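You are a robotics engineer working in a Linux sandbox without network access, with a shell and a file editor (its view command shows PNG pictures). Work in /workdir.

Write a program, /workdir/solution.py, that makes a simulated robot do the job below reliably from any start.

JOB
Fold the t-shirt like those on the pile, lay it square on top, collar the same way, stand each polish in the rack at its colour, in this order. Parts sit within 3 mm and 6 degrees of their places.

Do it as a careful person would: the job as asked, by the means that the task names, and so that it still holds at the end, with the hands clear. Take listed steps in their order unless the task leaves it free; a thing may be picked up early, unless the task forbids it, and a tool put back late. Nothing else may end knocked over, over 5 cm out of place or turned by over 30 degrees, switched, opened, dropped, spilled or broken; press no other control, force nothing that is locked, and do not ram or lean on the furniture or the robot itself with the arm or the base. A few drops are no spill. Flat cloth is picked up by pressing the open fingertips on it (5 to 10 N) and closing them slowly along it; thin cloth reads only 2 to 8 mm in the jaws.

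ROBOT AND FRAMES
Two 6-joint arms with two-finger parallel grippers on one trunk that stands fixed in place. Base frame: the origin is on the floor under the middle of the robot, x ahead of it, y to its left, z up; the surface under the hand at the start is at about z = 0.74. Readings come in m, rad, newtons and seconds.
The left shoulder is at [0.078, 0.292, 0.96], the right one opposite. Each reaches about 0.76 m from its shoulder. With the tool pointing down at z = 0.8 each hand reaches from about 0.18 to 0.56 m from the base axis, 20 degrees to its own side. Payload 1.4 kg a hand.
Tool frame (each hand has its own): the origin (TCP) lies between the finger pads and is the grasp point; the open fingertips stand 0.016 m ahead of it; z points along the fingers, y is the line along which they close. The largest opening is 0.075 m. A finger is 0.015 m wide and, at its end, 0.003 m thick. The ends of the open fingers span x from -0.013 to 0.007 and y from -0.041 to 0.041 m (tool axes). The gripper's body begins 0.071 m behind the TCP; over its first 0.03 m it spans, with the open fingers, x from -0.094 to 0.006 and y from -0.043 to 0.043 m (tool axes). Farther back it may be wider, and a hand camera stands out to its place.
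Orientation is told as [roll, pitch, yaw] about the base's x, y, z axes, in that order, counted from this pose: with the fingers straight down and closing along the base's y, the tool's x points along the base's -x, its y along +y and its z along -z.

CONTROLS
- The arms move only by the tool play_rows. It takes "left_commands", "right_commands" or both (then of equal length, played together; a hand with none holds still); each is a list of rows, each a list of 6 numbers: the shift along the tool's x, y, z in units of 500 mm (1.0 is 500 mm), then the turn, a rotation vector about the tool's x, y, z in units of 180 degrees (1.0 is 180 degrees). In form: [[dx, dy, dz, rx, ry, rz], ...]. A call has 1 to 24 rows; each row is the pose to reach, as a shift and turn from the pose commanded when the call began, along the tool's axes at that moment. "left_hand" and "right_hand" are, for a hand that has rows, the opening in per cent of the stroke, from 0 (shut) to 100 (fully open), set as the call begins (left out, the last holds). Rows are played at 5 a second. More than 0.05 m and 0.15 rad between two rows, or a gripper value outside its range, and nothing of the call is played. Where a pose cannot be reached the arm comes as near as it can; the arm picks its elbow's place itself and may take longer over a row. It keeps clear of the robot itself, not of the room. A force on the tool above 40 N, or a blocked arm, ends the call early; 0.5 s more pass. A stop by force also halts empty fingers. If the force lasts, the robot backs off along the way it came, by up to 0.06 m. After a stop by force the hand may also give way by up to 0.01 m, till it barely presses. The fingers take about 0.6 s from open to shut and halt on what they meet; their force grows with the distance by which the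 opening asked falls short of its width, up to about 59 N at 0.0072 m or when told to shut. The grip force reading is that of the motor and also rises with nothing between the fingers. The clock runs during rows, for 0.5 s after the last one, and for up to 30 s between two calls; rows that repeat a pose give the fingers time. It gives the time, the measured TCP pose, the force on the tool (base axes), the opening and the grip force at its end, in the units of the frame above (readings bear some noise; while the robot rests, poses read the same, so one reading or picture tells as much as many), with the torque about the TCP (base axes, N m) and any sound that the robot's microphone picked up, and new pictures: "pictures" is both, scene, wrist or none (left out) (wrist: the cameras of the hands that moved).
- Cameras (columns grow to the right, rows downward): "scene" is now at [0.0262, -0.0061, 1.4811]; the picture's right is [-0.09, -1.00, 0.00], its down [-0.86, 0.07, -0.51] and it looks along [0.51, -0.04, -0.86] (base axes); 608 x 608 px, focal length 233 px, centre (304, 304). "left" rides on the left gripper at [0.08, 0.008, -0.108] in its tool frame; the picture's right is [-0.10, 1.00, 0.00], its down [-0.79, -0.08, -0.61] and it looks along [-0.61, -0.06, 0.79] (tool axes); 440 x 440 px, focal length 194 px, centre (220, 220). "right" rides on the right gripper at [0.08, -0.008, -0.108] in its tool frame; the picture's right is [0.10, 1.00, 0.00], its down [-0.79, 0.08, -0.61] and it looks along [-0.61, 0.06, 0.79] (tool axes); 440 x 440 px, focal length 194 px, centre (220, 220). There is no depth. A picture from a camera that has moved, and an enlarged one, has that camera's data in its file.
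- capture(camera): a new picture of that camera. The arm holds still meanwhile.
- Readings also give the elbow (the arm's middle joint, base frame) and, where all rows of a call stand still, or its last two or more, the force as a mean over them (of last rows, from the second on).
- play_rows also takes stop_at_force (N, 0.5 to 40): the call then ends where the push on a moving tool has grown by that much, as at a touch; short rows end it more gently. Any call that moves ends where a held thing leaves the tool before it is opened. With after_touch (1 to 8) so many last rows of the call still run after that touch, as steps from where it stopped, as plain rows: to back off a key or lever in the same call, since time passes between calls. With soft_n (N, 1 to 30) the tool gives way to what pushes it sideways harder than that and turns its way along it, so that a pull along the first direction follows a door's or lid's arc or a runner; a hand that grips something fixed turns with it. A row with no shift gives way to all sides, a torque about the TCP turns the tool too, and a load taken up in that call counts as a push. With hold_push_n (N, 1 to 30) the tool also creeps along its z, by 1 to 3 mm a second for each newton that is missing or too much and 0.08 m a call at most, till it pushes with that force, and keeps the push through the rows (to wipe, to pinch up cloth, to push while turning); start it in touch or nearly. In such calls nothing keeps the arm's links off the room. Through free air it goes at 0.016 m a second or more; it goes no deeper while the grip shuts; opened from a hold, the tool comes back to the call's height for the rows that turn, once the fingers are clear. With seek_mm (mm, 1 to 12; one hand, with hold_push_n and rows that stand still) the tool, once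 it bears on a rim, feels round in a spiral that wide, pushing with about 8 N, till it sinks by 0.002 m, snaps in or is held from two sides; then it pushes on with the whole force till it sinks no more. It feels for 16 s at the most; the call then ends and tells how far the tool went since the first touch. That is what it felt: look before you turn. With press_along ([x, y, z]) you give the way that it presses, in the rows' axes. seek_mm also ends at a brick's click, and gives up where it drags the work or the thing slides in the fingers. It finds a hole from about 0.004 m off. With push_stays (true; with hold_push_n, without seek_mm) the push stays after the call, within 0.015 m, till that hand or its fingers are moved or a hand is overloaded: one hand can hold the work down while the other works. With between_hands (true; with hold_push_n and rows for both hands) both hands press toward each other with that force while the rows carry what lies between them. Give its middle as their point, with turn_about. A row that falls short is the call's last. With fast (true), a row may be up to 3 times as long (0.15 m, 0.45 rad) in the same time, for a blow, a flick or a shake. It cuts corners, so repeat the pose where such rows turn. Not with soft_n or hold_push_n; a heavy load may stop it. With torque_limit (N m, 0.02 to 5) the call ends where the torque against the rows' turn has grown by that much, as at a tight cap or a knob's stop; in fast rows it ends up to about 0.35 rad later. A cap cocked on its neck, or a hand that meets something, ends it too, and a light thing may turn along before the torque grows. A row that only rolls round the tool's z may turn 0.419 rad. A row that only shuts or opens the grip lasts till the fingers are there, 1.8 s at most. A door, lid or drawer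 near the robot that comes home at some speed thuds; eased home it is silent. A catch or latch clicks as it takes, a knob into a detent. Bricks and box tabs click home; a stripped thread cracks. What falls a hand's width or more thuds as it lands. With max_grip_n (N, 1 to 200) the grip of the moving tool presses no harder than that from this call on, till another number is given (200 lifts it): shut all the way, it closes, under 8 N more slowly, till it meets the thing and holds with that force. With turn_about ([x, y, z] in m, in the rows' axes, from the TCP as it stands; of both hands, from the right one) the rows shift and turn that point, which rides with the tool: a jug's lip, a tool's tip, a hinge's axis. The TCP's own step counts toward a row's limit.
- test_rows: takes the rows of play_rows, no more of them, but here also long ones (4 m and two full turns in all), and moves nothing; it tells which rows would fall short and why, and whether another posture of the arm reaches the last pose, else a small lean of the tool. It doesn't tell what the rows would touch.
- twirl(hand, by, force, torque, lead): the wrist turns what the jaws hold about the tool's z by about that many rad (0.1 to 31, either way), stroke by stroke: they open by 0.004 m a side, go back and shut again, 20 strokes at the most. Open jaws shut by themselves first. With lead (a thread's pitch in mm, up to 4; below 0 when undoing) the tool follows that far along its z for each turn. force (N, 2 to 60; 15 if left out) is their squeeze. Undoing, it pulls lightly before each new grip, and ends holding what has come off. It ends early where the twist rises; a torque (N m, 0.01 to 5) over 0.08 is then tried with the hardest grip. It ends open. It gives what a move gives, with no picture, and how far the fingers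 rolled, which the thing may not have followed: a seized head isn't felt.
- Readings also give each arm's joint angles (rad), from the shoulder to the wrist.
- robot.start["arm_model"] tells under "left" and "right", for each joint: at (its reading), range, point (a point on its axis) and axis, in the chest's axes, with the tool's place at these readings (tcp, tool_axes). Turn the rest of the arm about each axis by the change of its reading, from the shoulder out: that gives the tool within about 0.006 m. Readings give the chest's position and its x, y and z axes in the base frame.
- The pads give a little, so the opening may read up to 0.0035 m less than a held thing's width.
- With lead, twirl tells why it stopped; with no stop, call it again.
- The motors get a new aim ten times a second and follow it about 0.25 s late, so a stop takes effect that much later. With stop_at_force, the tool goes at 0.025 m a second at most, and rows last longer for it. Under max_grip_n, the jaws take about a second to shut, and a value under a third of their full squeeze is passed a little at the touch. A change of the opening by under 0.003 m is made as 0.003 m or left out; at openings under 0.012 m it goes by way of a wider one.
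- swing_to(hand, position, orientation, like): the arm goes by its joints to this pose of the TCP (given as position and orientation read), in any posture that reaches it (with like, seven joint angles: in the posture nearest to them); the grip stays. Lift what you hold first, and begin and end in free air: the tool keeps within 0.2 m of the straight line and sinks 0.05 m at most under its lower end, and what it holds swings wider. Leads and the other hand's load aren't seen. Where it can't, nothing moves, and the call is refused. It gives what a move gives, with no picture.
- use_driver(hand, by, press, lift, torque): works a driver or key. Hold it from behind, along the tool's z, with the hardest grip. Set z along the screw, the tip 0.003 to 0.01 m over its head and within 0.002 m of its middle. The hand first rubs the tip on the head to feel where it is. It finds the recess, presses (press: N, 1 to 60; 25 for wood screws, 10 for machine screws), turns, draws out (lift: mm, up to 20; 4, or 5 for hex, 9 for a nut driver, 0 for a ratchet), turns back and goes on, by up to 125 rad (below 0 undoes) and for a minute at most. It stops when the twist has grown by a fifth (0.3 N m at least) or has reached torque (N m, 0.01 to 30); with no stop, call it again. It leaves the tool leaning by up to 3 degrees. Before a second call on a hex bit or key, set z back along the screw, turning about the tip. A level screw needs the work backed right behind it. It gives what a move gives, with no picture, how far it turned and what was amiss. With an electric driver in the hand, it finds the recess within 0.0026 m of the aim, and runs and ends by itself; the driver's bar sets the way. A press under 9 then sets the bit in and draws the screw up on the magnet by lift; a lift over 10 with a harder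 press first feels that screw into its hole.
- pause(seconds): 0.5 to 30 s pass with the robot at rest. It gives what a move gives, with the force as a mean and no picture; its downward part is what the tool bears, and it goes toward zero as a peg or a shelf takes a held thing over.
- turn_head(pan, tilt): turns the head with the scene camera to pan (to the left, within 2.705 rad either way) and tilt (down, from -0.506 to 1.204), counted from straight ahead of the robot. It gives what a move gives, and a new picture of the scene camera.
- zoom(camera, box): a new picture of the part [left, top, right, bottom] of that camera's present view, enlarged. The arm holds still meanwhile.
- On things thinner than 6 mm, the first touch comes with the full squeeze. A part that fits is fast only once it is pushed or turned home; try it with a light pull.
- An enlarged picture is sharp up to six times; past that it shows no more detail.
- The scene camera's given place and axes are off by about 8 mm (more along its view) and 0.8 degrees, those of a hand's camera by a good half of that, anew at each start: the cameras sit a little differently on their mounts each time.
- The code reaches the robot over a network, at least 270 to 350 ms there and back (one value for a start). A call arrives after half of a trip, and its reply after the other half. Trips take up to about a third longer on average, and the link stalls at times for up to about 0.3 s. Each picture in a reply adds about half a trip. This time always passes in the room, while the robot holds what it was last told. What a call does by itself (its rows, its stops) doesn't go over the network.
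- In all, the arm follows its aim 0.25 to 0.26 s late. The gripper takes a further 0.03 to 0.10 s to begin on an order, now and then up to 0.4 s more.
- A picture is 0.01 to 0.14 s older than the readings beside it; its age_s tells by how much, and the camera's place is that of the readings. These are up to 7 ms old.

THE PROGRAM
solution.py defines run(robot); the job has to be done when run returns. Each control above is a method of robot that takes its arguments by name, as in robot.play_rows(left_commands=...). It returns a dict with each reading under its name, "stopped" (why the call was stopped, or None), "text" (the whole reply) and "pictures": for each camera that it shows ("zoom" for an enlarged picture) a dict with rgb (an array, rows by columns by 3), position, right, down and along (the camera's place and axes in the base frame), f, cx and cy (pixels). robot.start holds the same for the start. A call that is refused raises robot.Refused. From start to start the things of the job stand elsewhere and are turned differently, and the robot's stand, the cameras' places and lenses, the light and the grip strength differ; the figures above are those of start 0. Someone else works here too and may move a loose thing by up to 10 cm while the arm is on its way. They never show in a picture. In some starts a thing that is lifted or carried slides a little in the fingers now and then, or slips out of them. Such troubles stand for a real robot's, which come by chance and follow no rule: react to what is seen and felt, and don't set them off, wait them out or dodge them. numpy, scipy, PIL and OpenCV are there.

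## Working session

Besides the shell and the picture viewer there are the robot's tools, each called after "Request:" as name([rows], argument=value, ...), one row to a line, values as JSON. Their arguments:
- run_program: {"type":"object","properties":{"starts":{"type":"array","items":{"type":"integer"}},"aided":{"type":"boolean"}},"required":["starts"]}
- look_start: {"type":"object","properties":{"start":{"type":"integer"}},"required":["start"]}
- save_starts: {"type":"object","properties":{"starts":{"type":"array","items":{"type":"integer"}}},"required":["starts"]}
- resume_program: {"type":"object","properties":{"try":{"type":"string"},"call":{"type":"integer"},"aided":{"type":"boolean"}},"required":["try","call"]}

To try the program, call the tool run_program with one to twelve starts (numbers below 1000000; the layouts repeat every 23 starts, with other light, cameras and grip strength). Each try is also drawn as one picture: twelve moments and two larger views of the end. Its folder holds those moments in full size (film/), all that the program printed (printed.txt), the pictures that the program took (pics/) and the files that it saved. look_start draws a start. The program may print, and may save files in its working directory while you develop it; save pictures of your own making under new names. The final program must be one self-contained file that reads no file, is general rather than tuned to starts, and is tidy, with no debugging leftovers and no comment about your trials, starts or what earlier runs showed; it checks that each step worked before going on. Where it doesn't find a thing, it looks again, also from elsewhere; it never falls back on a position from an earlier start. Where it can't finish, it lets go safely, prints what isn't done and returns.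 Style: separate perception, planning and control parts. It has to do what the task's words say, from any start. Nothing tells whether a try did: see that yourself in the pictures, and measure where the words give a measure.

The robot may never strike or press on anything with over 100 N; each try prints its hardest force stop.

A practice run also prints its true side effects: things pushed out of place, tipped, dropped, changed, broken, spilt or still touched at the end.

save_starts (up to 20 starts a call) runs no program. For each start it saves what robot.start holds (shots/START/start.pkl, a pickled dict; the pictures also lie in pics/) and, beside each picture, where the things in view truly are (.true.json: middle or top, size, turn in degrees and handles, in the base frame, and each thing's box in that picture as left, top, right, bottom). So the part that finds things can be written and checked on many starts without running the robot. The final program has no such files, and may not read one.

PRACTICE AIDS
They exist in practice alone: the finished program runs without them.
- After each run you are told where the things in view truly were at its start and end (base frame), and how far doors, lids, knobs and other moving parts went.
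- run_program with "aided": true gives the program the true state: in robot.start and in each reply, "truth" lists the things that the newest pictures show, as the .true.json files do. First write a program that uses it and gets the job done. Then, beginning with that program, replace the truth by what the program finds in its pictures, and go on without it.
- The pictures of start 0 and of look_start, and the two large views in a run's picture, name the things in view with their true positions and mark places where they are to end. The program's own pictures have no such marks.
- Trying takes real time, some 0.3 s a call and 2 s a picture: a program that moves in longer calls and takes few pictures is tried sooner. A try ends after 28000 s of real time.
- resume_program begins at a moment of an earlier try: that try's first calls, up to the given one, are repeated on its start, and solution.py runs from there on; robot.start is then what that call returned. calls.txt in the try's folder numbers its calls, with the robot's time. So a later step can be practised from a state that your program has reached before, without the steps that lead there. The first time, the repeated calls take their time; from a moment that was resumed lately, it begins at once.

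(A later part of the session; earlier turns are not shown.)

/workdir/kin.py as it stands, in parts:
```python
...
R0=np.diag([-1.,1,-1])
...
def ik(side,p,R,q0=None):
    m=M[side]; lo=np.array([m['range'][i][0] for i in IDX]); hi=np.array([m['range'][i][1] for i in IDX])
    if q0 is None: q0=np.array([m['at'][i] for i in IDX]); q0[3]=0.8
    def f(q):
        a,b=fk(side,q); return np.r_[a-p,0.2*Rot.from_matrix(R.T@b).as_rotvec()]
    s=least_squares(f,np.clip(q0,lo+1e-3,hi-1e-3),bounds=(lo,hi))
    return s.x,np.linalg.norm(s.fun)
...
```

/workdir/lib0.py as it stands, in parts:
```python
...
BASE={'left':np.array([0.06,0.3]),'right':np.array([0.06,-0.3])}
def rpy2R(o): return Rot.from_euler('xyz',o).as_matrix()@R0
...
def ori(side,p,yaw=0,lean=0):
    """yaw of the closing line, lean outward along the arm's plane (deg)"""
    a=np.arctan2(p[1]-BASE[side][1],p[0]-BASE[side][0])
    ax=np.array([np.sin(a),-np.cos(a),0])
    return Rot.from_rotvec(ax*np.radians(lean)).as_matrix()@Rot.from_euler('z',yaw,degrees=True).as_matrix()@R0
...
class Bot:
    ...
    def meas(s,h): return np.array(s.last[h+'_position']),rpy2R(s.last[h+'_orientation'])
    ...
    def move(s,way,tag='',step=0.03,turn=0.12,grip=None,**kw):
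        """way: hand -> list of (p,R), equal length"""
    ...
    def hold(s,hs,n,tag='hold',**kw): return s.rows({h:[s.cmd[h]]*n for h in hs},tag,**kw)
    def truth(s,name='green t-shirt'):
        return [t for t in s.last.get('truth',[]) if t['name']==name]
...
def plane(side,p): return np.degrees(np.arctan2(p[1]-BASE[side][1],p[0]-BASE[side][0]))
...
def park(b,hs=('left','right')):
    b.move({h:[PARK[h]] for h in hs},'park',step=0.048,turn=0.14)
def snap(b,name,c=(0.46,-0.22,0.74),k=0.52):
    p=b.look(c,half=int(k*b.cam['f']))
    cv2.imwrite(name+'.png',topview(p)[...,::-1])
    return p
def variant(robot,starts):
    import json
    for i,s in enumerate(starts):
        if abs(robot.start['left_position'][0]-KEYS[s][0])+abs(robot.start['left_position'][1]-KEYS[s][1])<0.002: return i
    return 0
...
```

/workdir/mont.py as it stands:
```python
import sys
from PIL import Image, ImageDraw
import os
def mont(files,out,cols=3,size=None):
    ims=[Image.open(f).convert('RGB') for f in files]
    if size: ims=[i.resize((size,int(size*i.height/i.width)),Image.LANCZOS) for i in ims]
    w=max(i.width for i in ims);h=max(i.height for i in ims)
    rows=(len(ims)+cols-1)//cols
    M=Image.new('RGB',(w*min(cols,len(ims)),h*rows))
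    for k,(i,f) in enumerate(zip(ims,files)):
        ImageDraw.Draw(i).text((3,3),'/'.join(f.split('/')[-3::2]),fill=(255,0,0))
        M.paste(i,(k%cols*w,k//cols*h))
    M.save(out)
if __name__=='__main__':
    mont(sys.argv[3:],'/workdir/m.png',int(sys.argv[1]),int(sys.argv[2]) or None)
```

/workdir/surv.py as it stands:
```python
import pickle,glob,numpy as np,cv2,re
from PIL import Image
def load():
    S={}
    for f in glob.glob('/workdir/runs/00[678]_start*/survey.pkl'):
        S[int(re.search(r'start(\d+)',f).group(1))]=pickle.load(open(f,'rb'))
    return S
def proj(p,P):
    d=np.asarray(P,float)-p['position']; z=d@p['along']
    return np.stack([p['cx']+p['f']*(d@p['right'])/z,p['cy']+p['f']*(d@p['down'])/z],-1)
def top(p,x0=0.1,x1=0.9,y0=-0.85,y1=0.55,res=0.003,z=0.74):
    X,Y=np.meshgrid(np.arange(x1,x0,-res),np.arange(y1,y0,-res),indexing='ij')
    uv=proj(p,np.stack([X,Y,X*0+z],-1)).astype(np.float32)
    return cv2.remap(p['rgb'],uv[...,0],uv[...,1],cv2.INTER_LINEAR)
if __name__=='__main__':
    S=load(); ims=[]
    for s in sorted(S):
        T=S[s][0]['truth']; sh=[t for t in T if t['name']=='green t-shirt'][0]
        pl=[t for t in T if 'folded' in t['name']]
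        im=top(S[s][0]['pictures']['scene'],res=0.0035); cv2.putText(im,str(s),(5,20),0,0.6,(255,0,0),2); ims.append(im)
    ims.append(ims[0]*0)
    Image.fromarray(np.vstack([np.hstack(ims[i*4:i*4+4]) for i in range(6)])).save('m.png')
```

Request:
run_program(starts=[0,2,17,23], aided=true)

```text
start 0: the program ran to its end; ended at 33 s after 14 calls; force stops 0; side effects: none; picture: runs/009_start0/film.png
truly, at the start (base frame, m): green t-shirt middle [0.524, -0.14, 0.742], its own corners (two of the hem, then the upper outer ends) [[0.264, 0.042, 0.742], [0.264, -0.322, 0.743], [0.651, -0.415, 0.743], [0.651, 0.134, 0.743]], the middle of its top edge [0.748, -0.14, 0.742], 100% lying open; party rack middle [0.665, 0.279, 0.75], turned -38.0 degrees; party polish middle [0.597, 0.154, 0.766], turned -81.0 degrees; party polish middle [0.514, 0.343, 0.766], turned 145.0 degrees; party polish middle [0.514, 0.15, 0.766], turned -52.0 degrees; party polish middle [0.415, 0.123, 0.766], turned -143.0 degrees; party polish middle [0.452, 0.228, 0.766], turned 179.0 degrees
truly, at the end (base frame, m): green t-shirt middle [0.504, -0.143, 0.745], its own corners (two of the hem, then the upper outer ends) [[0.67, 0.017, 0.749], [0.675, -0.3, 0.747], [0.368, -0.373, 0.746], [0.371, 0.102, 0.748]], the middle of its top edge [0.283, -0.154, 0.742], 87% lying open; party rack middle [0.665, 0.279, 0.75], turned -38.0 degrees; party polish middle [0.597, 0.154, 0.766], turned -81.0 degrees; party polish middle [0.514, 0.343, 0.766], turned 145.0 degrees; party polish middle [0.514, 0.15, 0.766], turned -52.0 degrees; party polish middle [0.415, 0.123, 0.766], turned -143.0 degrees; party polish middle [0.452, 0.228, 0.766], turned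 179.0 degrees; folded green t-shirt middle [0.472, -0.57, 0.771], turned -85.0 degrees; folded green t-shirt middle [0.473, -0.563, 0.75], turned -87.0 degrees
-13. ] rot [-1.6 -0.4  0.2] F [-1.3, 1.1, 8.8] gap 0.0026 58.8 
   8.4 pinch r p [ 0.2805 -0.297   0.7561] err [  0.5   1.  -15.9] rot [ 0.3 -0.  -0.2] F [-0.4, 1.1, 10.4] gap 0.0029 58.9 
   9.9 up l p [0.2788 0.0135 0.7897] err [ -1.2  -1.5 -32.3] rot [-0.9  0.3  0.2] F [-0.6, -0.3, -1.8] gap 0.0026 58.8 
   9.9 up r p [ 0.2777 -0.2927  0.7988] err [ -2.3   2.3 -23.2] rot [ 0.5  0.2 -0.1] F [-0.1, 0.6, -3.2] gap 0.0029 58.7 
  14.6 lift l p [0.5475 0.0122 1.266 ] err [-2.5 -2.8 -4. ] rot [ 0.3  1.1 -0.9] F [6.5, -5.4, 7.3] gap 0.0026 58.9 
  14.6 lift r p [ 0.5495 -0.2924  1.2658] err [-0.5  2.6 -4.2] rot [0.7 0.7 1.3] F [-2.9, 1.4, -2.5] gap 0.0029 59.1 
  17.8 back l p [0.2118 0.0165 1.2729] err [1.8 1.5 2.9] rot [ 0.3 -0.1 -0.5] F [1.7, 1.1, -4.1] gap 0.0026 59.0 
  17.8 back r p [ 0.2136 -0.2951  1.2671] err [ 3.6 -0.1 -2.9] rot [0.5 0.4 0.6] F [0.7, 1.3, -2.3] gap 0.0029 59.0 
  23.6 lay l p [0.6143 0.015  0.8228] err [-3.5  0.   5.6] rot [-0.1  0.6 -0.4] F [-11.4, 4.7, 0.4] gap 0.0026 58.7 
  23.6 lay r p [ 0.6174 -0.2898  0.8158] err [-0.4  5.2 -1.4] rot [1.1 0.4 0.7] F [-7.7, 0.5, 0.6] gap 0.0029 58.5 
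  25.0 lay l p [0.6706 0.013  0.8013] err [ 0.6 -2.  11.3] rot [-0.6  0.1 -0.6] F [-7.4, 1.4, 1.6] gap 0.0026 58.9 
  25.0 lay r p [ 0.6706 -0.2902  0.7925] err [0.6 4.8 2.5] rot [0.8 0.  0.6] F [-10.7, 0.6, 2.4] gap 0.0029 59.1 
   truth {'centre': [0.502, -0.144, 0.752], 'top_z': 0.832, 'own_corners': [[0.667, 0.008, 0.795], [0.677, -0.301, 0.762], [0.368, -0.373, 0.746], [0.371, 0.102, 0.748]], 'lies_open': 0.82, 'neck': [0.283, -0.154, 0.742]}
  27.0 open l p [0.6703 0.0134 0.8001] err [ 0.3 -1.6 10.1] rot [-0.6  0.1 -0.6] F [0.1, -1.3, 0.5] gap 0.0377 0.1 
  27.0 open r p [ 0.6709 -0.2924  0.7929] err [0.9 2.6 2.9] rot [ 0.7 -0.1  0.6] F [-2.9, 0.0, 1.9] gap 0.0379 0.1 
  29.3 away l p [0.503  0.0206 0.9514] err [3.  5.6 1.4] rot [ 0.1 -0.  -0.3] F [5.3, -2.6, -0.6] gap 0.0377 0.1 
  29.3 away r p [ 0.5058 -0.3001  0.9476] err [ 5.8 -5.1 -2.4] rot [ 0.2 -0.  -0.1] F [6.5, 0.5, 0.2] gap 0.0379 0.0 
  32.7 park l p [0.2013 0.5611 0.9835] err [1.3 1.1 3.5] rot [-0.1 -0.3  0.2] F [-0.3, -4.2, -1.0] gap 0.0377 0.1 
  32.7 park r p [ 0.1198 -0.5799  0.9977] err [-0.2  0.1 -2.3] rot [-0.3 -0.1 -0. ] F [-0.2, 6.6, -5.4] gap 0.0379 0.0 
   truth {'centre': [0.504, -0.143, 0.745], 'top_z': 0.772, 'own_corners': [[0.67, 0.017, 0.749], [0.675, -0.3, 0.747], [0.368, -0.373, 0.746], [0.371, 0.102, 0.748]], 'lies_open': 0.87, 'neck': [0.283, -0.154, 0.742]}

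start 2: the program ran to its end; ended at 38 s after 14 calls; force stops 0; side effects: none; picture: runs/009_start2/film.png
truly, at the start (base frame, m): green t-shirt middle [0.524, -0.14, 0.742], its own corners (two of the hem, then the upper outer ends) [[0.264, 0.042, 0.742], [0.264, -0.322, 0.743], [0.651, -0.414, 0.743], [0.651, 0.134, 0.743]], the middle of its top edge [0.748, -0.14, 0.742], 100% lying open; party rack middle [0.618, 0.291, 0.75], turned 122.0 degrees; party polish middle [0.403, 0.13, 0.766], turned -125.0 degrees; party polish middle [0.461, 0.252, 0.766], turned -101.0 degrees; party polish middle [0.411, 0.31, 0.766], turned 132.0 degrees; party polish middle [0.454, 0.127, 0.766], turned 166.0 degrees; party polish middle [0.298, 0.149, 0.766], turned 95.0 degrees
truly, at the end (base frame, m): green t-shirt middle [0.557, -0.157, 0.746], its own corners (two of the hem, then the upper outer ends) [[0.714, 0.02, 0.75], [0.701, -0.312, 0.75], [0.463, -0.345, 0.741], [0.423, 0.044, 0.741]], the middle of its top edge [0.339, -0.174, 0.742], 82% lying open; party rack middle [0.618, 0.291, 0.75], turned 122.0 degrees; party polish middle [0.403, 0.13, 0.766], turned -125.0 degrees; party polish middle [0.461, 0.252, 0.766], turned -101.0 degrees; party polish middle [0.411, 0.31, 0.766], turned 132.0 degrees; party polish middle [0.454, 0.127, 0.766], turned 166.0 degrees; party polish middle [0.298, 0.149, 0.766], turned 95.0 degrees; folded green t-shirt middle [0.417, -0.561, 0.771], turned -93.0 degrees; folded green t-shirt middle [0.414, -0.561, 0.75], turned -96.0 degrees
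ot [-1.6  0.1  0.1] F [-1.3, 2.9, 8.9] gap 0.0047 7.5 
  13.4 pinch r p [ 0.2814 -0.2963  0.7578] err [  1.4   1.7 -14.2] rot [ 0.4 -0.2 -0.3] F [0.2, 0.4, 8.3] gap 0.0032 52.4 
  15.0 up l p [0.2813 0.0112 0.7898] err [  1.3  -3.8 -32.2] rot [-1.3  0.3  0.1] F [0.6, -0.6, -2.3] gap 0.0046 7.3 
  15.0 up r p [ 0.2802 -0.2932  0.799 ] err [  0.2   1.8 -23. ] rot [ 0.5 -0.3 -0.2] F [-1.8, -0.4, -1.8] gap 0.0032 52.8 
  19.5 lift l p [0.5459 0.0152 1.2668] err [-4.1  0.2 -3.2] rot [ 0.2  0.9 -0.7] F [-7.3, 3.0, -7.5] gap 0.0045 7.2 
  19.5 lift r p [ 0.5493 -0.2935  1.266 ] err [-0.7  1.5 -4. ] rot [0.1 1.4 0.3] F [-5.9, -0.3, -6.5] gap 0.0031 52.9 
  22.4 back l p [0.2591 0.0166 1.268 ] err [-0.9  1.6 -2. ] rot [ 0.3  0.3 -0.7] F [-1.9, 0.0, -2.6] gap 0.0045 6.8 
  22.4 back r p [ 0.2607 -0.2951  1.2671] err [ 0.7 -0.1 -2.9] rot [0.3 0.8 0.3] F [0.1, 2.7, -6.9] gap 0.0031 52.9 
  28.2 lay l p [0.6859 0.0171 0.801 ] err [-4.1  2.1  1. ] rot [-0.3  0.7 -0.3] F [-11.9, 5.0, 3.0] gap 0.0044 6.1 
  28.2 lay r p [ 0.6864 -0.2958  0.799 ] err [-3.6 -0.8 -1. ] rot [0.4 0.8 0.2] F [-10.2, 0.7, 2.6] gap 0.003 52.6 
  29.5 lay l p [0.7182 0.0148 0.8141] err [-1.8 -0.2  4.1] rot [-0.4  0.1 -0.6] F [-14.1, 5.1, 2.7] gap 0.0044 6.4 
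  29.5 lay r p [ 0.7185 -0.2939  0.8117] err [-1.5  1.1  1.7] rot [0.4 0.1 0.4] F [-8.3, -0.1, 2.1] gap 0.003 53.2 
   truth {'centre': [0.555, -0.157, 0.759], 'top_z': 0.846, 'own_corners': [[0.718, 0.006, 0.803], [0.719, -0.299, 0.808], [0.463, -0.345, 0.741], [0.423, 0.044, 0.741]], 'lies_open': 0.77, 'neck': [0.339, -0.174, 0.742]}
  31.8 open l p [0.7195 0.0142 0.8165] err [-0.5 -0.8  6.5] rot [-0.5 -0.2 -0.6] F [-0.4, -1.6, -0.2] gap 0.0374 0.1 
  31.8 open r p [ 0.7194 -0.2947  0.8137] err [-0.6  0.3  3.7] rot [ 0.2 -0.   0.1] F [-3.4, -0.3, 0.7] gap 0.037 0.0 
  34.3 away l p [0.5021 0.0188 0.9492] err [ 2.1  3.8 -0.8] rot [-0.2 -0.1 -0.3] F [7.0, -3.8, 0.8] gap 0.0374 0.1 
  34.3 away r p [ 0.5022 -0.2957  0.9511] err [ 2.2 -0.7  1.1] rot [ 0.1 -0.4 -0.1] F [2.9, 0.6, 1.9] gap 0.037 0.1 
  37.8 park l p [0.1986 0.5629 0.9812] err [-1.4  2.9  1.2] rot [-0.3 -0.3  0.2] F [-2.9, -6.7, -3.4] gap 0.0374 0.0 
  37.8 park r p [ 0.1216 -0.5812  1.0016] err [ 1.6 -1.2  1.6] rot [-0.2 -0.3 -0.1] F [0.5, 3.5, -2.4] gap 0.037 0.0 
   truth {'centre': [0.557, -0.157, 0.746], 'top_z': 0.771, 'own_corners': [[0.714, 0.02, 0.75], [0.701, -0.312, 0.75], [0.463, -0.345, 0.741], [0.423, 0.044, 0.741]], 'lies_open': 0.82, 'neck': [0.339, -0.174, 0.742]}

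start 17: the program ran to its end; ended at 34 s after 14 calls; force stops 0; side effects: party tee on the floor; picture: runs/009_start17/film.png
truly, at the start (base frame, m): green t-shirt middle [0.524, -0.14, 0.742], its own corners (two of the hem, then the upper outer ends) [[0.264, 0.042, 0.742], [0.264, -0.322, 0.743], [0.651, -0.415, 0.743], [0.651, 0.134, 0.743]], the middle of its top edge [0.748, -0.14, 0.742], 100% lying open; party rack middle [0.685, 0.256, 0.75], turned -33.0 degrees; party polish middle [0.505, 0.189, 0.766], turned -81.0 degrees; party polish middle [0.549, 0.368, 0.766], turned 97.0 degrees; party polish middle [0.469, 0.283, 0.766], turned 82.0 degrees; party polish middle [0.448, 0.129, 0.766], turned 153.0 degrees; party polish middle [0.482, 0.07, 0.766], turned -108.0 degrees
truly, at the end (base frame, m): green t-shirt middle [0.201, -0.223, 0.018], its own corners (two of the hem, then the upper outer ends) [[0.038, -0.239, 0.002], [0.058, -0.321, 0.001], [0.297, -0.323, 0.002], [0.316, -0.073, 0.017]], the middle of its top edge [0.23, -0.088, 0.041], 32% lying open; party rack middle [0.685, 0.256, 0.75], turned -33.0 degrees; party polish middle [0.505, 0.189, 0.766], turned -81.0 degrees; party polish middle [0.549, 0.368, 0.766], turned 97.0 degrees; party polish middle [0.469, 0.283, 0.766], turned 82.0 degrees; party polish middle [0.448, 0.129, 0.766], turned 153.0 degrees; party polish middle [0.482, 0.07, 0.766], turned -108.0 degrees
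13.5 pinch r p [ 0.2821 -0.297   0.7572] err [ 2.1  1.  13.2] rot [ 0.5  0.3 -0.2] F [-1.3, 0.1, 15.6] gap 0.0052 7.7 
  15.7 up l p [0.2807 0.0119 0.7897] err [ 0.7 -3.1 -2.3] rot [-0.9  0.4  0. ] F [0.1, -0.8, -1.1] gap 0.0027 56.9 
  15.7 up r p [ 0.2794 -0.2931  0.7897] err [-0.6  1.9 -2.3] rot [ 0.5  0.1 -0. ] F [-0.4, 0.1, -2.0] gap 0.002 56.4 
  20.2 lift l p [0.5491 0.0127 1.2661] err [-0.9 -2.3 -3.9] rot [ 0.1  0.5 -0.3] F [-9.2, 5.8, -9.3] gap 0.0027 56.6 
  20.2 lift r p [ 0.5492 -0.2924  1.2639] err [-0.8  2.6 -6.1] rot [0.4 1.3 0.3] F [-7.5, -1.4, -6.5] gap 0.0018 57.1 
  23.7 back l p [0.2123 0.0106 1.2671] err [ 2.3 -4.4 -2.9] rot [ 0.6 -0.2  0.2] F [0.4, -0.8, 0.9] gap 0.0027 57.3 
  23.7 back r p [ 0.2148 -0.2942  1.2664] err [ 4.8  0.8 -3.6] rot [0.3 0.7 0.6] F [0.5, -1.0, -5.7] gap 0.0018 57.2 
  26.7 lay l p [0.2098 0.0154 1.0124] err [-380.2    0.4  186.1] rot [ 2.7  5.7 -3.9] F [0.2, -3.2, 4.4] gap 0.0027 56.9 
  26.7 lay r p [ 0.2122 -0.2951  1.0125] err [-377.8   -0.1  186.2] rot [0.1 6.4 0.2] F [-1.1, 1.3, 3.1] gap 0.0018 57.0 
  27.8 lay l p [0.234  0.0138 0.9971] err [-436.    -1.2  207.1] rot [ 2.7  6.1 -5.4] F [-0.1, 0.6, 3.0] gap 0.0027 56.9 
  27.8 lay r p [ 0.2121 -0.2947  1.0125] err [-457.9    0.3  222.5] rot [0.1 6.9 0.3] F [0.5, -0.2, 0.4] gap 0.0018 56.7 
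   truth {'centre': [0.227, -0.159, 0.777], 'top_z': 1.024, 'own_corners': [[0.24, 0.029, 0.96], [0.211, -0.299, 0.985], [0.193, -0.318, 0.65], [0.204, 0.032, 0.617]], 'lies_open': 0.16, 'neck': [0.191, -0.183, 0.56]}
  29.9 open l p [0.2339 0.0143 0.9962] err [-436.1   -0.7  206.2] rot [ 2.7  6.1 -5.5] F [-0.3, -0.7, 1.8] gap 0.0377 0.1 
  29.9 open r p [ 0.2121 -0.2948  1.0125] err [-457.9    0.2  222.5] rot [0.2 7.  0.3] F [-0.4, 1.2, 0.7] gap 0.0378 0.1 
  32.1 away l p [0.1469 0.0163 1.1276] err [-353.1    1.3  177.6] rot [-0.4  0.  -2.2] F [-1.2, 1.4, -5.4] gap 0.0377 0.1 
  32.1 away r p [ 0.1471 -0.3001  1.1369] err [-352.9   -5.1  186.9] rot [ 0.2 -2.1 -0.7] F [-0.7, -0.5, -2.1] gap 0.0378 0.1 
  33.3 park l p [0.1248 0.0573 1.1315] err [ -75.2 -502.7  151.5] rot [  1.1 -44.9 -65.6] F [2.5, -1.5, 3.4] gap 0.0377 0.0 
  33.3 park r p [ 0.1467 -0.2986  1.1376] err [ 26.7 281.4 137.6] rot [-15.8 -35.   48.9] F [0.2, -0.4, -2.3] gap 0.0378 0.0 
   truth {'centre': [0.201, -0.223, 0.018], 'top_z': 0.072, 'own_corners': [[0.038, -0.239, 0.002], [0.058, -0.321, 0.001], [0.297, -0.323, 0.002], [0.316, -0.073, 0.017]], 'lies_open': 0.32, 'neck': [0.23, -0.088, 0.041]}

start 23: the program ran to its end; ended at 42 s after 18 calls; force stops 0; side effects: none; picture: runs/009_start23/film.png
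truly, at the start (base frame, m): green t-shirt middle [0.524, -0.14, 0.742], its own corners (two of the hem, then the upper outer ends) [[0.264, 0.042, 0.742], [0.264, -0.322, 0.743], [0.651, -0.414, 0.743], [0.651, 0.134, 0.743]], the middle of its top edge [0.748, -0.14, 0.742], 100% lying open; party rack middle [0.665, 0.279, 0.75], turned -38.0 degrees; party polish middle [0.597, 0.154, 0.766], turned -81.0 degrees; party polish middle [0.514, 0.343, 0.766], turned 145.0 degrees; party polish middle [0.514, 0.15, 0.766], turned -52.0 degrees; party polish middle [0.415, 0.123, 0.766], turned -143.0 degrees; party polish middle [0.452, 0.228, 0.766], turned 179.0 degrees
truly, at the end (base frame, m): green t-shirt middle [0.449, -0.263, 0.755], its own corners (two of the hem, then the upper outer ends) [[0.424, -0.311, 0.772], [0.708, -0.221, 0.742], [0.401, -0.337, 0.758], [0.207, -0.302, 0.734]], the middle of its top edge [0.316, -0.304, 0.743], 35% lying open; party rack middle [0.665, 0.279, 0.75], turned -38.0 degrees; party polish middle [0.597, 0.154, 0.766], turned -81.0 degrees; party polish middle [0.514, 0.343, 0.766], turned 145.0 degrees; party polish middle [0.514, 0.15, 0.766], turned -52.0 degrees; party polish middle [0.415, 0.123, 0.766], turned -143.0 degrees; party polish middle [0.452, 0.228, 0.766], turned 179.0 degrees; folded green t-shirt middle [0.472, -0.57, 0.771], turned -85.0 degrees; folded green t-shirt middle [0.473, -0.563, 0.75], turned -87.0 degrees
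 -2.5   1.9 -29.5] rot [-0.1  0.4  0. ] F [0.8, 0.6, -4.3] gap 0.0 45.2 
  10.6 up r p [ 0.2797 -0.297   0.7971] err [ -0.3  -2.  -24.9] rot [0.1 0.  0.2] F [0.9, -1.3, -2.6] gap 0.0024 59.2 
  15.0 lift l p [0.5477 0.0117 1.2694] err [-2.3 -3.3 -0.6] rot [-0.1  0.5 -0.4] F [-7.3, 4.3, -8.7] gap 0.0 45.5 
  15.0 lift r p [ 0.5487 -0.2939  1.2623] err [-1.3  1.1 -7.7] rot [ 0.2  1.6 -0.3] F [5.9, 0.9, 5.8] gap 0.0024 59.3 
  18.3 back l p [0.2114 0.0159 1.2731] err [1.4 0.9 3.1] rot [ 0.  -0.5 -0.3] F [2.9, 2.0, -5.2] gap 0.0 45.8 
  18.3 back r p [ 0.2138 -0.2959  1.2673] err [ 3.8 -0.9 -2.7] rot [ 0.1  1.  -0.1] F [0.9, 0.2, -0.8] gap 0.0024 59.2 
  24.1 lay l p [0.6137 0.0155 0.8181] err [-4.1  0.5  0.9] rot [0.2 0.8 0.1] F [-7.7, 4.4, 2.0] gap 0.0 45.2 
  24.1 lay r p [ 0.6197 -0.292   0.8188] err [1.9 3.  1.6] rot [ 0.2  0.4 -0.3] F [-8.5, -0.2, 1.5] gap 0.0024 59.1 
  25.6 lay l p [0.6719 0.0118 0.7972] err [ 1.9 -3.2  7.2] rot [-0.3 -0.4 -0. ] F [-3.7, 1.5, 1.6] gap 0.0 45.2 
  25.6 lay r p [ 0.673  -0.2913  0.795 ] err [3.  3.7 5. ] rot [ 0.2  0.2 -0.2] F [-6.6, -0.2, 1.8] gap 0.0024 59.7 
   truth {'centre': [0.44, -0.281, 0.756], 'top_z': 0.798, 'own_corners': [[0.404, -0.317, 0.772], [0.684, -0.3, 0.762], [0.377, -0.337, 0.758], [0.201, -0.284, 0.719]], 'lies_open': 0.34, 'neck': [0.303, -0.3, 0.742]}
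  28.3 fold r p [ 0.665  -0.1904  0.8039] err [ 5.  -0.4  3.9] rot [-0.1 -0.  -0.4] F [-12.3, -2.6, 1.0] gap 0.0024 58.8 
  29.7 open r p [ 0.6654 -0.1895  0.8043] err [5.4 0.5 4.3] rot [-0.1 -0.1 -0.3] F [-3.6, -1.4, 0.0] gap 0.0372 0.1 
  32.6 away r p [ 0.5029 -0.4407  0.9173] err [ 2.9 -0.7 -2.7] rot [ 0.2  0.4 -0.1] F [0.8, 0.2, -1.0] gap 0.0372 0.0 
  34.6 fold l p [ 0.6575 -0.0889  0.7943] err [-2.5  1.1 -5.7] rot [0.5 1.  0.2] F [-8.7, 6.1, 2.0] gap 0.0 45.1 
  36.1 open l p [ 0.6617 -0.0914  0.8021] err [ 1.7 -1.4  2.1] rot [-0.2 -0.2  0.2] F [7.8, -5.5, -0.4] gap 0.0381 0.0 
  38.8 away l p [0.5018 0.1576 0.9179] err [ 1.8 -2.4 -2.1] rot [-0.3 -0.3  0. ] F [1.9, -1.6, -1.9] gap 0.0381 0.1 
  41.8 park l p [0.2024 0.5564 0.9808] err [ 2.4 -3.6  0.8] rot [-0.2 -0.4  0.3] F [-2.2, -6.1, -3.4] gap 0.0381 0.0 
  41.8 park r p [ 0.125  -0.5759  1.0008] err [5.  4.1 0.8] rot [-0.  -0.3 -0.2] F [0.6, -0.8, 1.9] gap 0.0372 0.0 
   truth {'centre': [0.449, -0.263, 0.755], 'top_z': 0.787, 'own_corners': [[0.424, -0.311, 0.772], [0.708, -0.221, 0.742], [0.401, -0.337, 0.758], [0.207, -0.302, 0.734]], 'lies_open': 0.35, 'neck': [0.316, -0.304, 0.743]}
```

```bash
cd /workdir; python3 mont.py 2 700 runs/009_*/[ab]_*.png
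```

```text
(no output)
```

View /workdir/m.png

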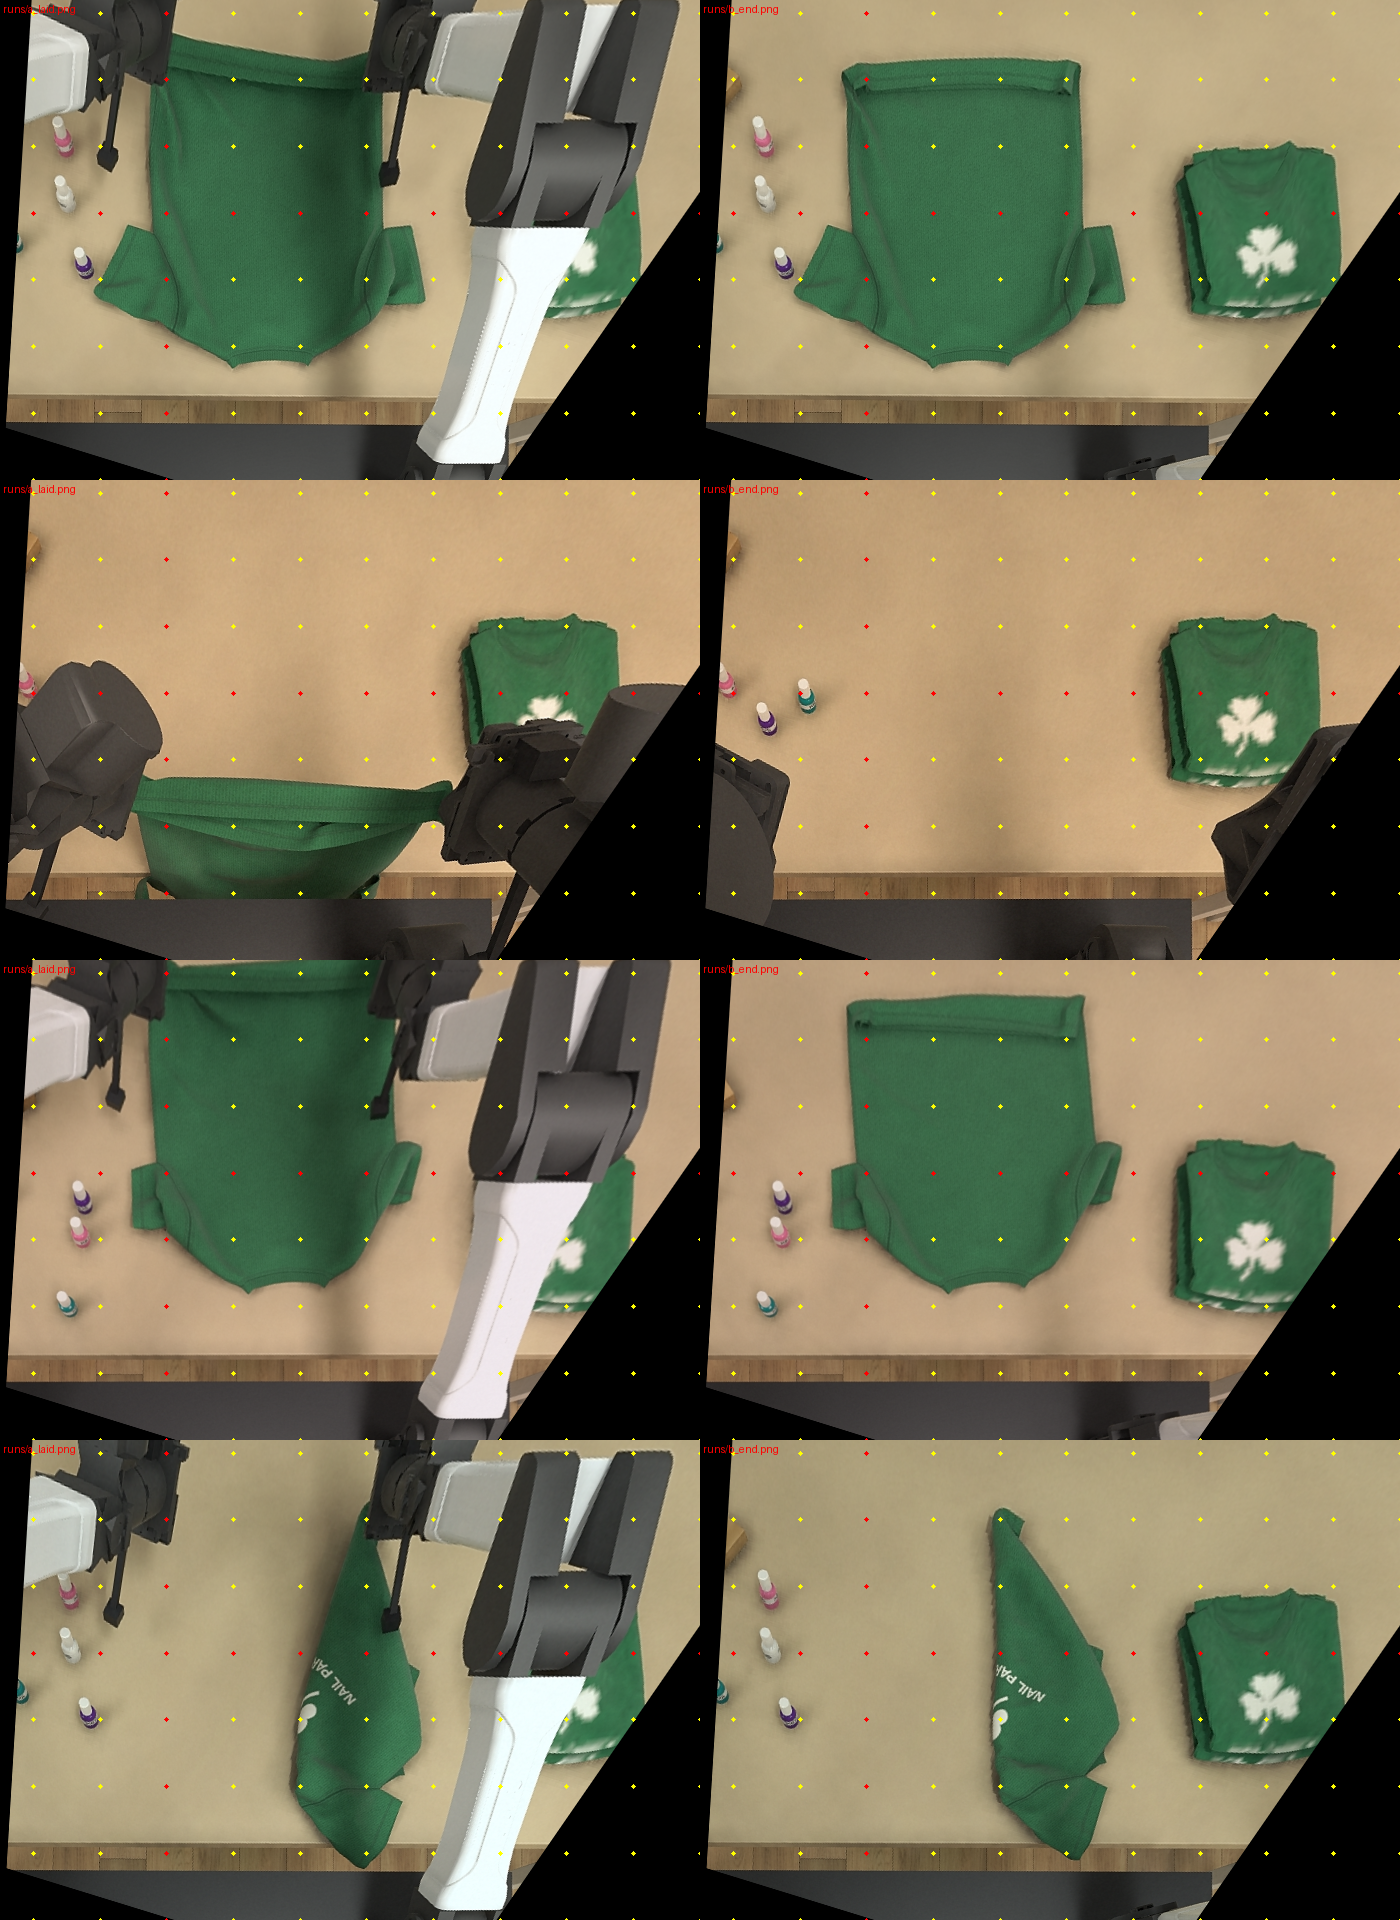

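```bash
cd /workdir; grep -E 'press|pinch' runs/009_start*/printed.txt | cut -c6-; python3 - <<'E'
import glob
from PIL import Image
ims=[]
for s in (0,2,17,23):
    for h in('left','right'):
        f=sorted(glob.glob(f'/workdir/runs/009_start{s}/pics/*_{h}.png'))[1]
        ims.append(Image.open(f).crop((130,130,310,290)).resize((360,320),Image.LANCZOS))
M=Image.new('RGB',(1440,640))
for i,im in enumerate(ims): M.paste(im,(i//2*360,i%2*320))
M.save('/workdir/m.png')
E
```

```text
009_start0/printed.txt:   6.3 press l p [0.2812 0.0195 0.7605] err [  1.2   1.5 -11.5] rot [-0.2 -0.1 -0.2] F [-0.6, 0.9, 4.7] gap 0.0336 0.1 
009_start0/printed.txt:   6.3 press r p [ 0.28   -0.2992  0.7564] err [  0.   -1.2 -15.6] rot [-0.5 -0.3  0.1] F [-1.7, -0.1, 5.9] gap 0.0341 0.1 
009_start0/printed.txt:   8.4 pinch l p [0.2838 0.0135 0.759 ] err [  3.8  -4.5 -13. ] rot [-1.6 -0.4  0.2] F [-1.3, 1.1, 8.8] gap 0.0026 58.8 
009_start0/printed.txt:   8.4 pinch r p [ 0.2805 -0.297   0.7561] err [  0.5   1.  -15.9] rot [ 0.3 -0.  -0.2] F [-0.4, 1.1, 10.4] gap 0.0029 58.9 
009_start17/printed.txt:   7.0 press l p [0.2809 0.0148 0.76  ] err [ 0.9 -3.2 16. ] rot [-0.7  0.3  0.1] F [-2.7, 2.7, 8.9] gap 0.0335 0.0 
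009_start17/printed.txt:   7.0 press r p [ 0.2814 -0.2985  0.7574] err [ 1.4 -0.5 13.4] rot [-0.2  0.   0. ] F [-3.4, 0.6, 16.8] gap 0.0339 0.0 
009_start17/printed.txt:  13.5 pinch l p [0.2827 0.0088 0.7599] err [ 2.7 -9.2 15.9] rot [-2.3 -0.   0.1] F [-1.3, 1.5, 7.9] gap 0.0027 56.7 
009_start17/printed.txt:  13.5 pinch r p [ 0.2821 -0.297   0.7572] err [ 2.1  1.  13.2] rot [ 0.5  0.3 -0.2] F [-1.3, 0.1, 15.6] gap 0.0052 7.7 
009_start2/printed.txt:   7.4 press l p [0.2806 0.0156 0.7596] err [  0.6  -2.4 -12.4] rot [-0.7  0.2 -0.1] F [-0.4, 0.5, 4.0] gap 0.0333 0.0 
009_start2/printed.txt:   7.4 press r p [ 0.2808 -0.2985  0.7578] err [  0.8  -0.5 -14.2] rot [-0.2  0.  -0.1] F [-0.2, 0.2, 7.8] gap 0.0338 0.1 
009_start2/printed.txt:  13.4 pinch l p [0.2824 0.0123 0.7585] err [  2.4  -5.7 -13.5] rot [-1.6  0.1  0.1] F [-1.3, 2.9, 8.9] gap 0.0047 7.5 
009_start2/printed.txt:  13.4 pinch r p [ 0.2814 -0.2963  0.7578] err [  1.4   1.7 -14.2] rot [ 0.4 -0.2 -0.3] F [0.2, 0.4, 8.3] gap 0.0032 52.4 
009_start23/printed.txt:   6.4 press l p [0.2786 0.0168 0.7608] err [ -1.4  -1.2 -11.2] rot [-0.4  0.1 -0.2] F [-1.1, 1.1, 4.0] gap 0.0336 0.0 
009_start23/printed.txt:   6.4 press r p [ 0.2806 -0.2994  0.7567] err [  0.6  -1.4 -15.3] rot [-0.3 -0.2  0.2] F [-1.6, -0.1, 5.6] gap 0.0339 0.0 
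009_start23/printed.txt:   9.1 pinch l p [0.2789 0.0171 0.7593] err [ -1.1  -0.9 -12.7] rot [-0.4  0.1 -0.1] F [-1.8, 1.9, 8.8] gap 0.0 45.5 
009_start23/printed.txt:   9.1 pinch r p [ 0.2808 -0.2982  0.7566] err [  0.8  -0.2 -15.4] rot [0.1 0.1 0.1] F [0.2, -0.3, 9.9] gap 0.0024 58.7 
```

View /workdir/m.png

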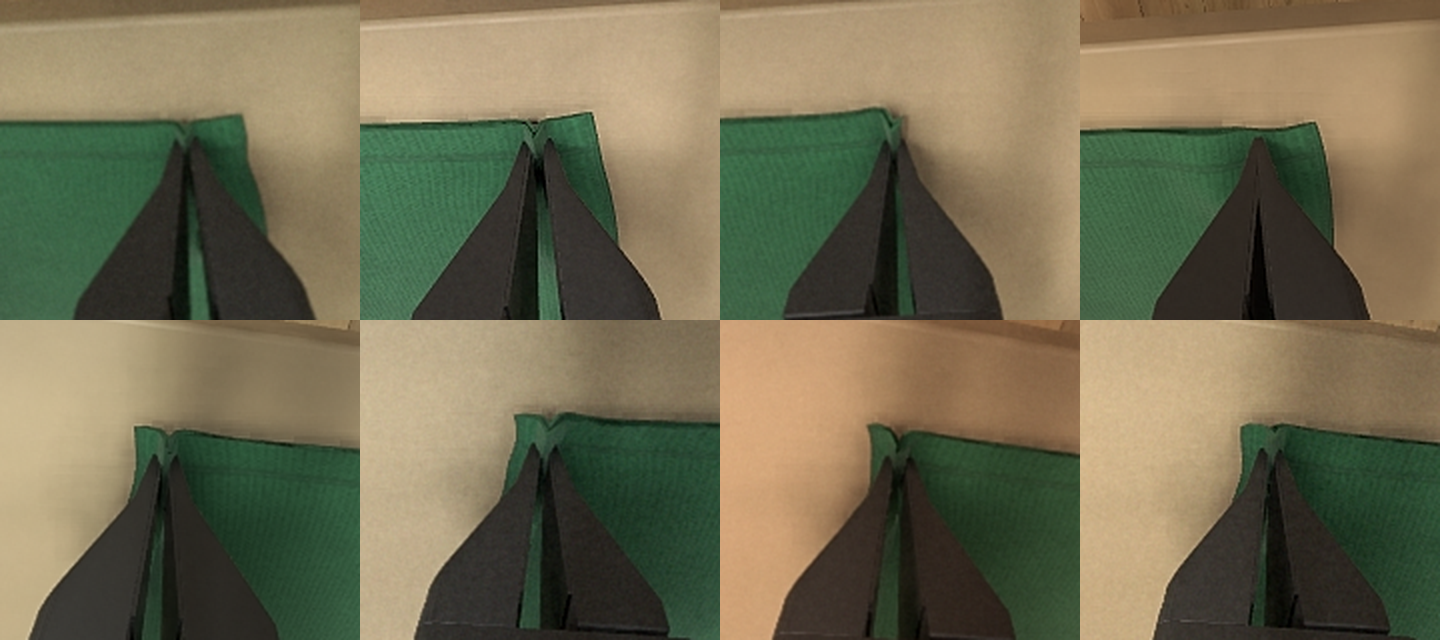

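```bash
cd /workdir; cat > t1.py <<'E'
from surv import *
S=load()
p=S[0][1]['pictures']['zoom']
im=top(p,0.2,0.82,-0.75,0.2,0.001,0.743)
g=im.astype(int); m=((g[...,1]-g[...,0])>15).astype(np.uint8)
m=cv2.morphologyEx(m,cv2.MORPH_CLOSE,np.ones((5,5)))
cs,_=cv2.findContours(m,cv2.RETR_EXTERNAL,cv2.CHAIN_APPROX_NONE); c=max(cs,key=cv2.contourArea)
a=cv2.approxPolyDP(c,3,True)[:,0]
P=np.c_[0.82-a[:,1]*0.001,0.2-a[:,0]*0.001]
x0=np.sort(P[:,0])[:2].mean(); cy=P[np.argsort(P[:,0])[:2],1].mean(); print(x0,cy); print(np.round(P-[x0,cy],3).tolist())
from kin import *
for z in (0.752,0.80,1.0,1.13):
  out=[]
  for lean in (0,10,20,30,35,40,45,50,60,70,80):
    lo,hi=0.3,0.8
    for _ in range(8):
        r=(lo+hi)/2
        q,e=ik('right',np.array([0.06+r,-0.3,z]),Rot.from_euler('y',-lean,degrees=True).as_matrix()@R0)
        if e<5e-4: lo=r
        else: hi=r
    out.append((lean,round(lo,3)))
  print(z,out)
E
python3 t1.py
```

```text
0.2629999999999999 -0.14300000000000002
[[0.387, 0.276], [0.374, 0.277], [0.284, 0.221], [0.293, 0.182], [0.001, 0.182], [-0.001, -0.182], [0.29, -0.185], [0.291, -0.192], [0.279, -0.22], [0.281, -0.225], [0.371, -0.282], [0.384, -0.278], [0.442, -0.182], [0.483, -0.08], [0.499, -0.061], [0.485, -0.029], [0.483, 0.008], [0.49, 0.039], [0.5, 0.054], [0.485, 0.074], [0.452, 0.165]]
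0.752 [(0, 0.491), (10, 0.532), (20, 0.575), (30, 0.618), (35, 0.638), (40, 0.657), (45, 0.675), (50, 0.691), (60, 0.72), (70, 0.739), (80, 0.749)]
0.8 [(0, 0.486), (10, 0.529), (20, 0.571), (30, 0.613), (35, 0.634), (40, 0.654), (45, 0.673), (50, 0.691), (60, 0.722), (70, 0.745), (80, 0.759)]
1.0 [(0, 0.355), (10, 0.435), (20, 0.493), (30, 0.542), (35, 0.566), (40, 0.591), (45, 0.614), (50, 0.638), (60, 0.683), (70, 0.72), (80, 0.749)]
1.13 [(0, 0.3), (10, 0.3), (20, 0.3), (30, 0.417), (35, 0.456), (40, 0.488), (45, 0.519), (50, 0.548), (60, 0.605), (70, 0.655), (80, 0.698)]
```

Request:
save_starts(starts=[46,69,92,115,138,161,47,70,93,116])

```text
shots/46: start.pkl, pics/000_scene.true.json, pics/000_right.true.json, pics/000_left.true.json
shots/69: start.pkl, pics/000_scene.true.json, pics/000_right.true.json, pics/000_left.true.json
shots/92: start.pkl, pics/000_scene.true.json, pics/000_right.true.json, pics/000_left.true.json
shots/115: start.pkl, pics/000_scene.true.json, pics/000_right.true.json, pics/000_left.true.json
shots/138: start.pkl, pics/000_scene.true.json, pics/000_right.true.json, pics/000_left.true.json
shots/161: start.pkl, pics/000_scene.true.json, pics/000_right.true.json, pics/000_left.true.json
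shots/47: start.pkl, pics/000_scene.true.json, pics/000_right.true.json, pics/000_left.true.json
shots/70: start.pkl, pics/000_scene.true.json, pics/000_right.true.json, pics/000_left.true.json
shots/93: start.pkl, pics/000_scene.true.json, pics/000_right.true.json, pics/000_left.true.json
shots/116: start.pkl, pics/000_scene.true.json, pics/000_right.true.json, pics/000_left.true.json
```

```bash
cd /workdir; sed -i '/^KEYS=/d' lib0.py; cat >> lib0.py <<'E'
def joints(side,p,R):
    x,z=R[:,0],R[:,2]
    K=np.asarray(p)-0.044*x-0.166*z
    d=K[:2]-BASE[side]; a=np.arctan2(d[1],d[0])
    er=np.array([np.cos(a),np.sin(a),0]); et=np.array([-np.sin(a),np.cos(a),0]); ez=np.array([0,0,1.])
    lean=np.arctan2(z@er,-z[2]); q5=np.arcsin(np.clip(z@et,-1,1))
    wr=np.hypot(*d)-0.074*np.sin(lean)-0.02; wz=K[2]+0.074*np.cos(lean)-0.96
    D=np.hypot(wr,wz); L1,L2=0.264,0.2523
    c=np.clip((L1*L1+D*D-L2*L2)/(2*L1*D),-1,1)
    q1=np.arctan2(wr,wz)-np.arccos(c)
    el=np.arctan2(wz-L1*np.cos(q1),wr-L1*np.sin(q1))
    q3=1.8108-q1-el; q4=np.pi-lean-q1-q3
    ax=-(np.cos(lean)*er+np.sin(lean)*ez)
    q6=np.arctan2(-np.cross(ax,x)@z,ax@x)
    return D,a,q1,q3,q4,q5,q6
def okpose(side,p,R,dmax=0.505):
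    D,a,q1,q3,q4,q5,q6=joints(side,p,R)
    return D<dmax and abs(q4)<1.47 and q3<2.9 and abs(q6)<2.0 and abs(q5)<1.4
def auto(side,p,yaw=None,lo=0,dmax=0.505):
    if yaw is None: yaw=plane(side,p)
    for lean in np.arange(lo,110,1.0):
        R=ori(side,p,yaw,lean)
        if okpose(side,p,R,dmax): return np.array(p,float),R
    print('UNREACH',side,p,yaw); return np.array(p,float),ori(side,p,yaw,80)
def tip(p,R): return p-0.016*R[:,2]
def pinch(b,h,xy,R,open_=70,force=7,z=TZ,pics='wrist'):
    q=tip(np.array([xy[0],xy[1],z+0.016]),R)
    if np.linalg.norm(b.cmd[h][0]-q)>0.003: b.move({h:[(q+[0,0,0.04],R),(q,R)]},'above',grip={h:open_},step=0.045)
    d=[float(v) for v in R.T@[0,0,-1.]]
    b.hold([h],9,'press',hold_push_n=force,press_along=d)
    b.hold([h],1,'pinch',hold_push_n=force,press_along=d,grip={h:0},pictures=pics)
def rsz(b,hs):
    for h in hs:
        p=b.cmd[h][0].copy(); p[2]=b.meas(h)[0][2]; b.cmd[h]=(p,b.cmd[h][1])
def unit(a): return np.array([np.cos(np.radians(a)),np.sin(np.radians(a))])
E
cat > keys.py <<'E'
import pickle,glob
K={int(f.split('/')[-2]):pickle.load(open(f,'rb'))['left_position'][:2] for f in glob.glob('/workdir/shots/*/start.pkl')}
print('KEYS='+repr(K))
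E
cat > mk.sh <<'E'
#!/bin/bash
cd /workdir; (cat lib0.py; python3 keys.py; cat "$@") > solution.py; python3 -m py_compile solution.py; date
E
chmod +x mk.sh
cat > e4.py <<'E'
def sidefold(b,x0,c,phi,C,open_=70,bulge=0.02,far=0.44):
    H=['left','right']
    A={'left':np.array([x0+0.022,c-0.1075]),'right':np.array([x0+far,c-0.1075])}
    Rs={h:auto(h,np.r_[A[h],0.752]-np.r_[0.01*unit(plane(h,A[h])),0],dmax=0.51)[1] for h in H}
    q={h:tip(np.r_[A[h],TZ+0.016],Rs[h]) for h in H}
    b.move({h:[(q[h]+[0,0,0.05],Rs[h]),(q[h],Rs[h])] for h in H},'above',grip={h:open_ for h in H},step=0.045)
    for h in H[::-1]: pinch(b,h,A[h],Rs[h])
    b.move({h:[(b.cmd[h][0]+[0,0,0.06],None)] for h in H},'up'); rsz(b,H)
    D=far-0.022-0.012
    M0=(A['left']+A['right'])/2; u=unit(phi); n=unit(phi+90)
    y0={h:plane(h,A[h]) for h in H}
    def two(M,ph,z,k):
        out={}
        for h,s in (('left',-1),('right',1)):
            xy=M+s*D/2*unit(ph)
            yaw=y0[h]+k*(phi*(0.3 if h=='left' else 1.0))
            p,R=auto(h,np.r_[xy,z],yaw); out[h]=(tip(p,R),R)
        return out
    def go(L,tag,**kw): return b.move({h:[w[h] for w in L] for h in H},tag,**kw)
    Mc=C+u*((far+0.022)/2-0.245)
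    M1=Mc-0.06*n
    go([two(M0+(M1-M0)*t+np.array([0,0.05])*np.sin(np.pi*t),phi*min(1,1.2*t),0.79+0.37*t,t) for t in np.linspace(0.1,1,10)],'lift',step=0.045,turn=0.14,pictures='scene')
    go([two(Mc+o*n,phi,TZ+hh,1) for o,hh in ((-0.06,0.39),(0.03,0.30),(0.1075+0.01,0.215))],'lay1',step=0.025)
    go([two(Mc+(0.1075-0.215*t-bulge*np.sin(np.pi*t))*n,phi,TZ+0.215-0.205*t+bulge*np.sin(np.pi*t),1) for t in np.linspace(0.1,1,10)],'lay2',step=0.04)
    b.hold(H,2,'open',grip={h:45 for h in H})
    b.move({h:[(b.cmd[h][0]+[0,0,0.05],None),auto(h,b.cmd[h][0]+[0,0,0.12])] for h in H},'away',step=0.045)
def run(robot):
    V=variant(robot,[0,23,46,69,47,70]); print('V',V)
    b=Bot(robot)
    t=b.truth()[0]; c=t['centre'][1]; x0=t['own_corners'][0][0]
    b.last=robot.turn_head(pan=-0.3,tilt=1.0); b.cam=b.last['pictures']['scene']
    phi=[-90,-90,-60,-45,-90,-60][V]
    C=np.array([[0.37,-0.18],[0.37,-0.18],[0.45,-0.18],[0.47,-0.18],[0.35,-0.17],[0.43,-0.17]][V])
    sidefold(b,x0,c,phi,C,open_=[70,100,70,100,100,70][V],bulge=[0.02,0,0.02,0.01,0.01,0.01][V],far=0.44 if x0>0.24 else 0.45)
    park(b)
    snap(b,'b_end')
E
./mk.sh e4.py; python3 - <<'E'
exec(open('/workdir/solution.py').read())
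print(joints('right',np.array([0.2654,-0.0645,0.9606]),rpy2R([0,-0.002,0.002])),joints('left',np.array([0.0991, 0.6191, 1.0012]),rpy2R([0.007, -0.012, 1.206])))
for h,A in (('left',[0.286,-0.2475]),('right',[0.704,-0.2475])):
    p,R=auto(h,np.r_[A,0.752]-np.r_[0.01*unit(plane(h,A)),0],dmax=0.51); print(np.degrees(np.arccos(-R[2,2])))
E
```

```text
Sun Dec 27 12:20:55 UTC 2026
(np.float64(0.402596233743938), np.float64(0.7575907336532288), np.float64(0.27149294997140516), np.float64(1.5934060244522754), np.float64(1.275237945067332), np.float64(-0.0013714370427580498), np.float64(-0.7555897354290623)) (np.float64(0.4424469704329576), np.float64(1.4178588551672935), np.float64(0.35260485295986743), np.float64(1.3232326170687279), np.float64(1.4525516140716463), np.float64(0.004320241351816816), np.float64(-0.2118453762539602))
23.00000000000001
37.0
```

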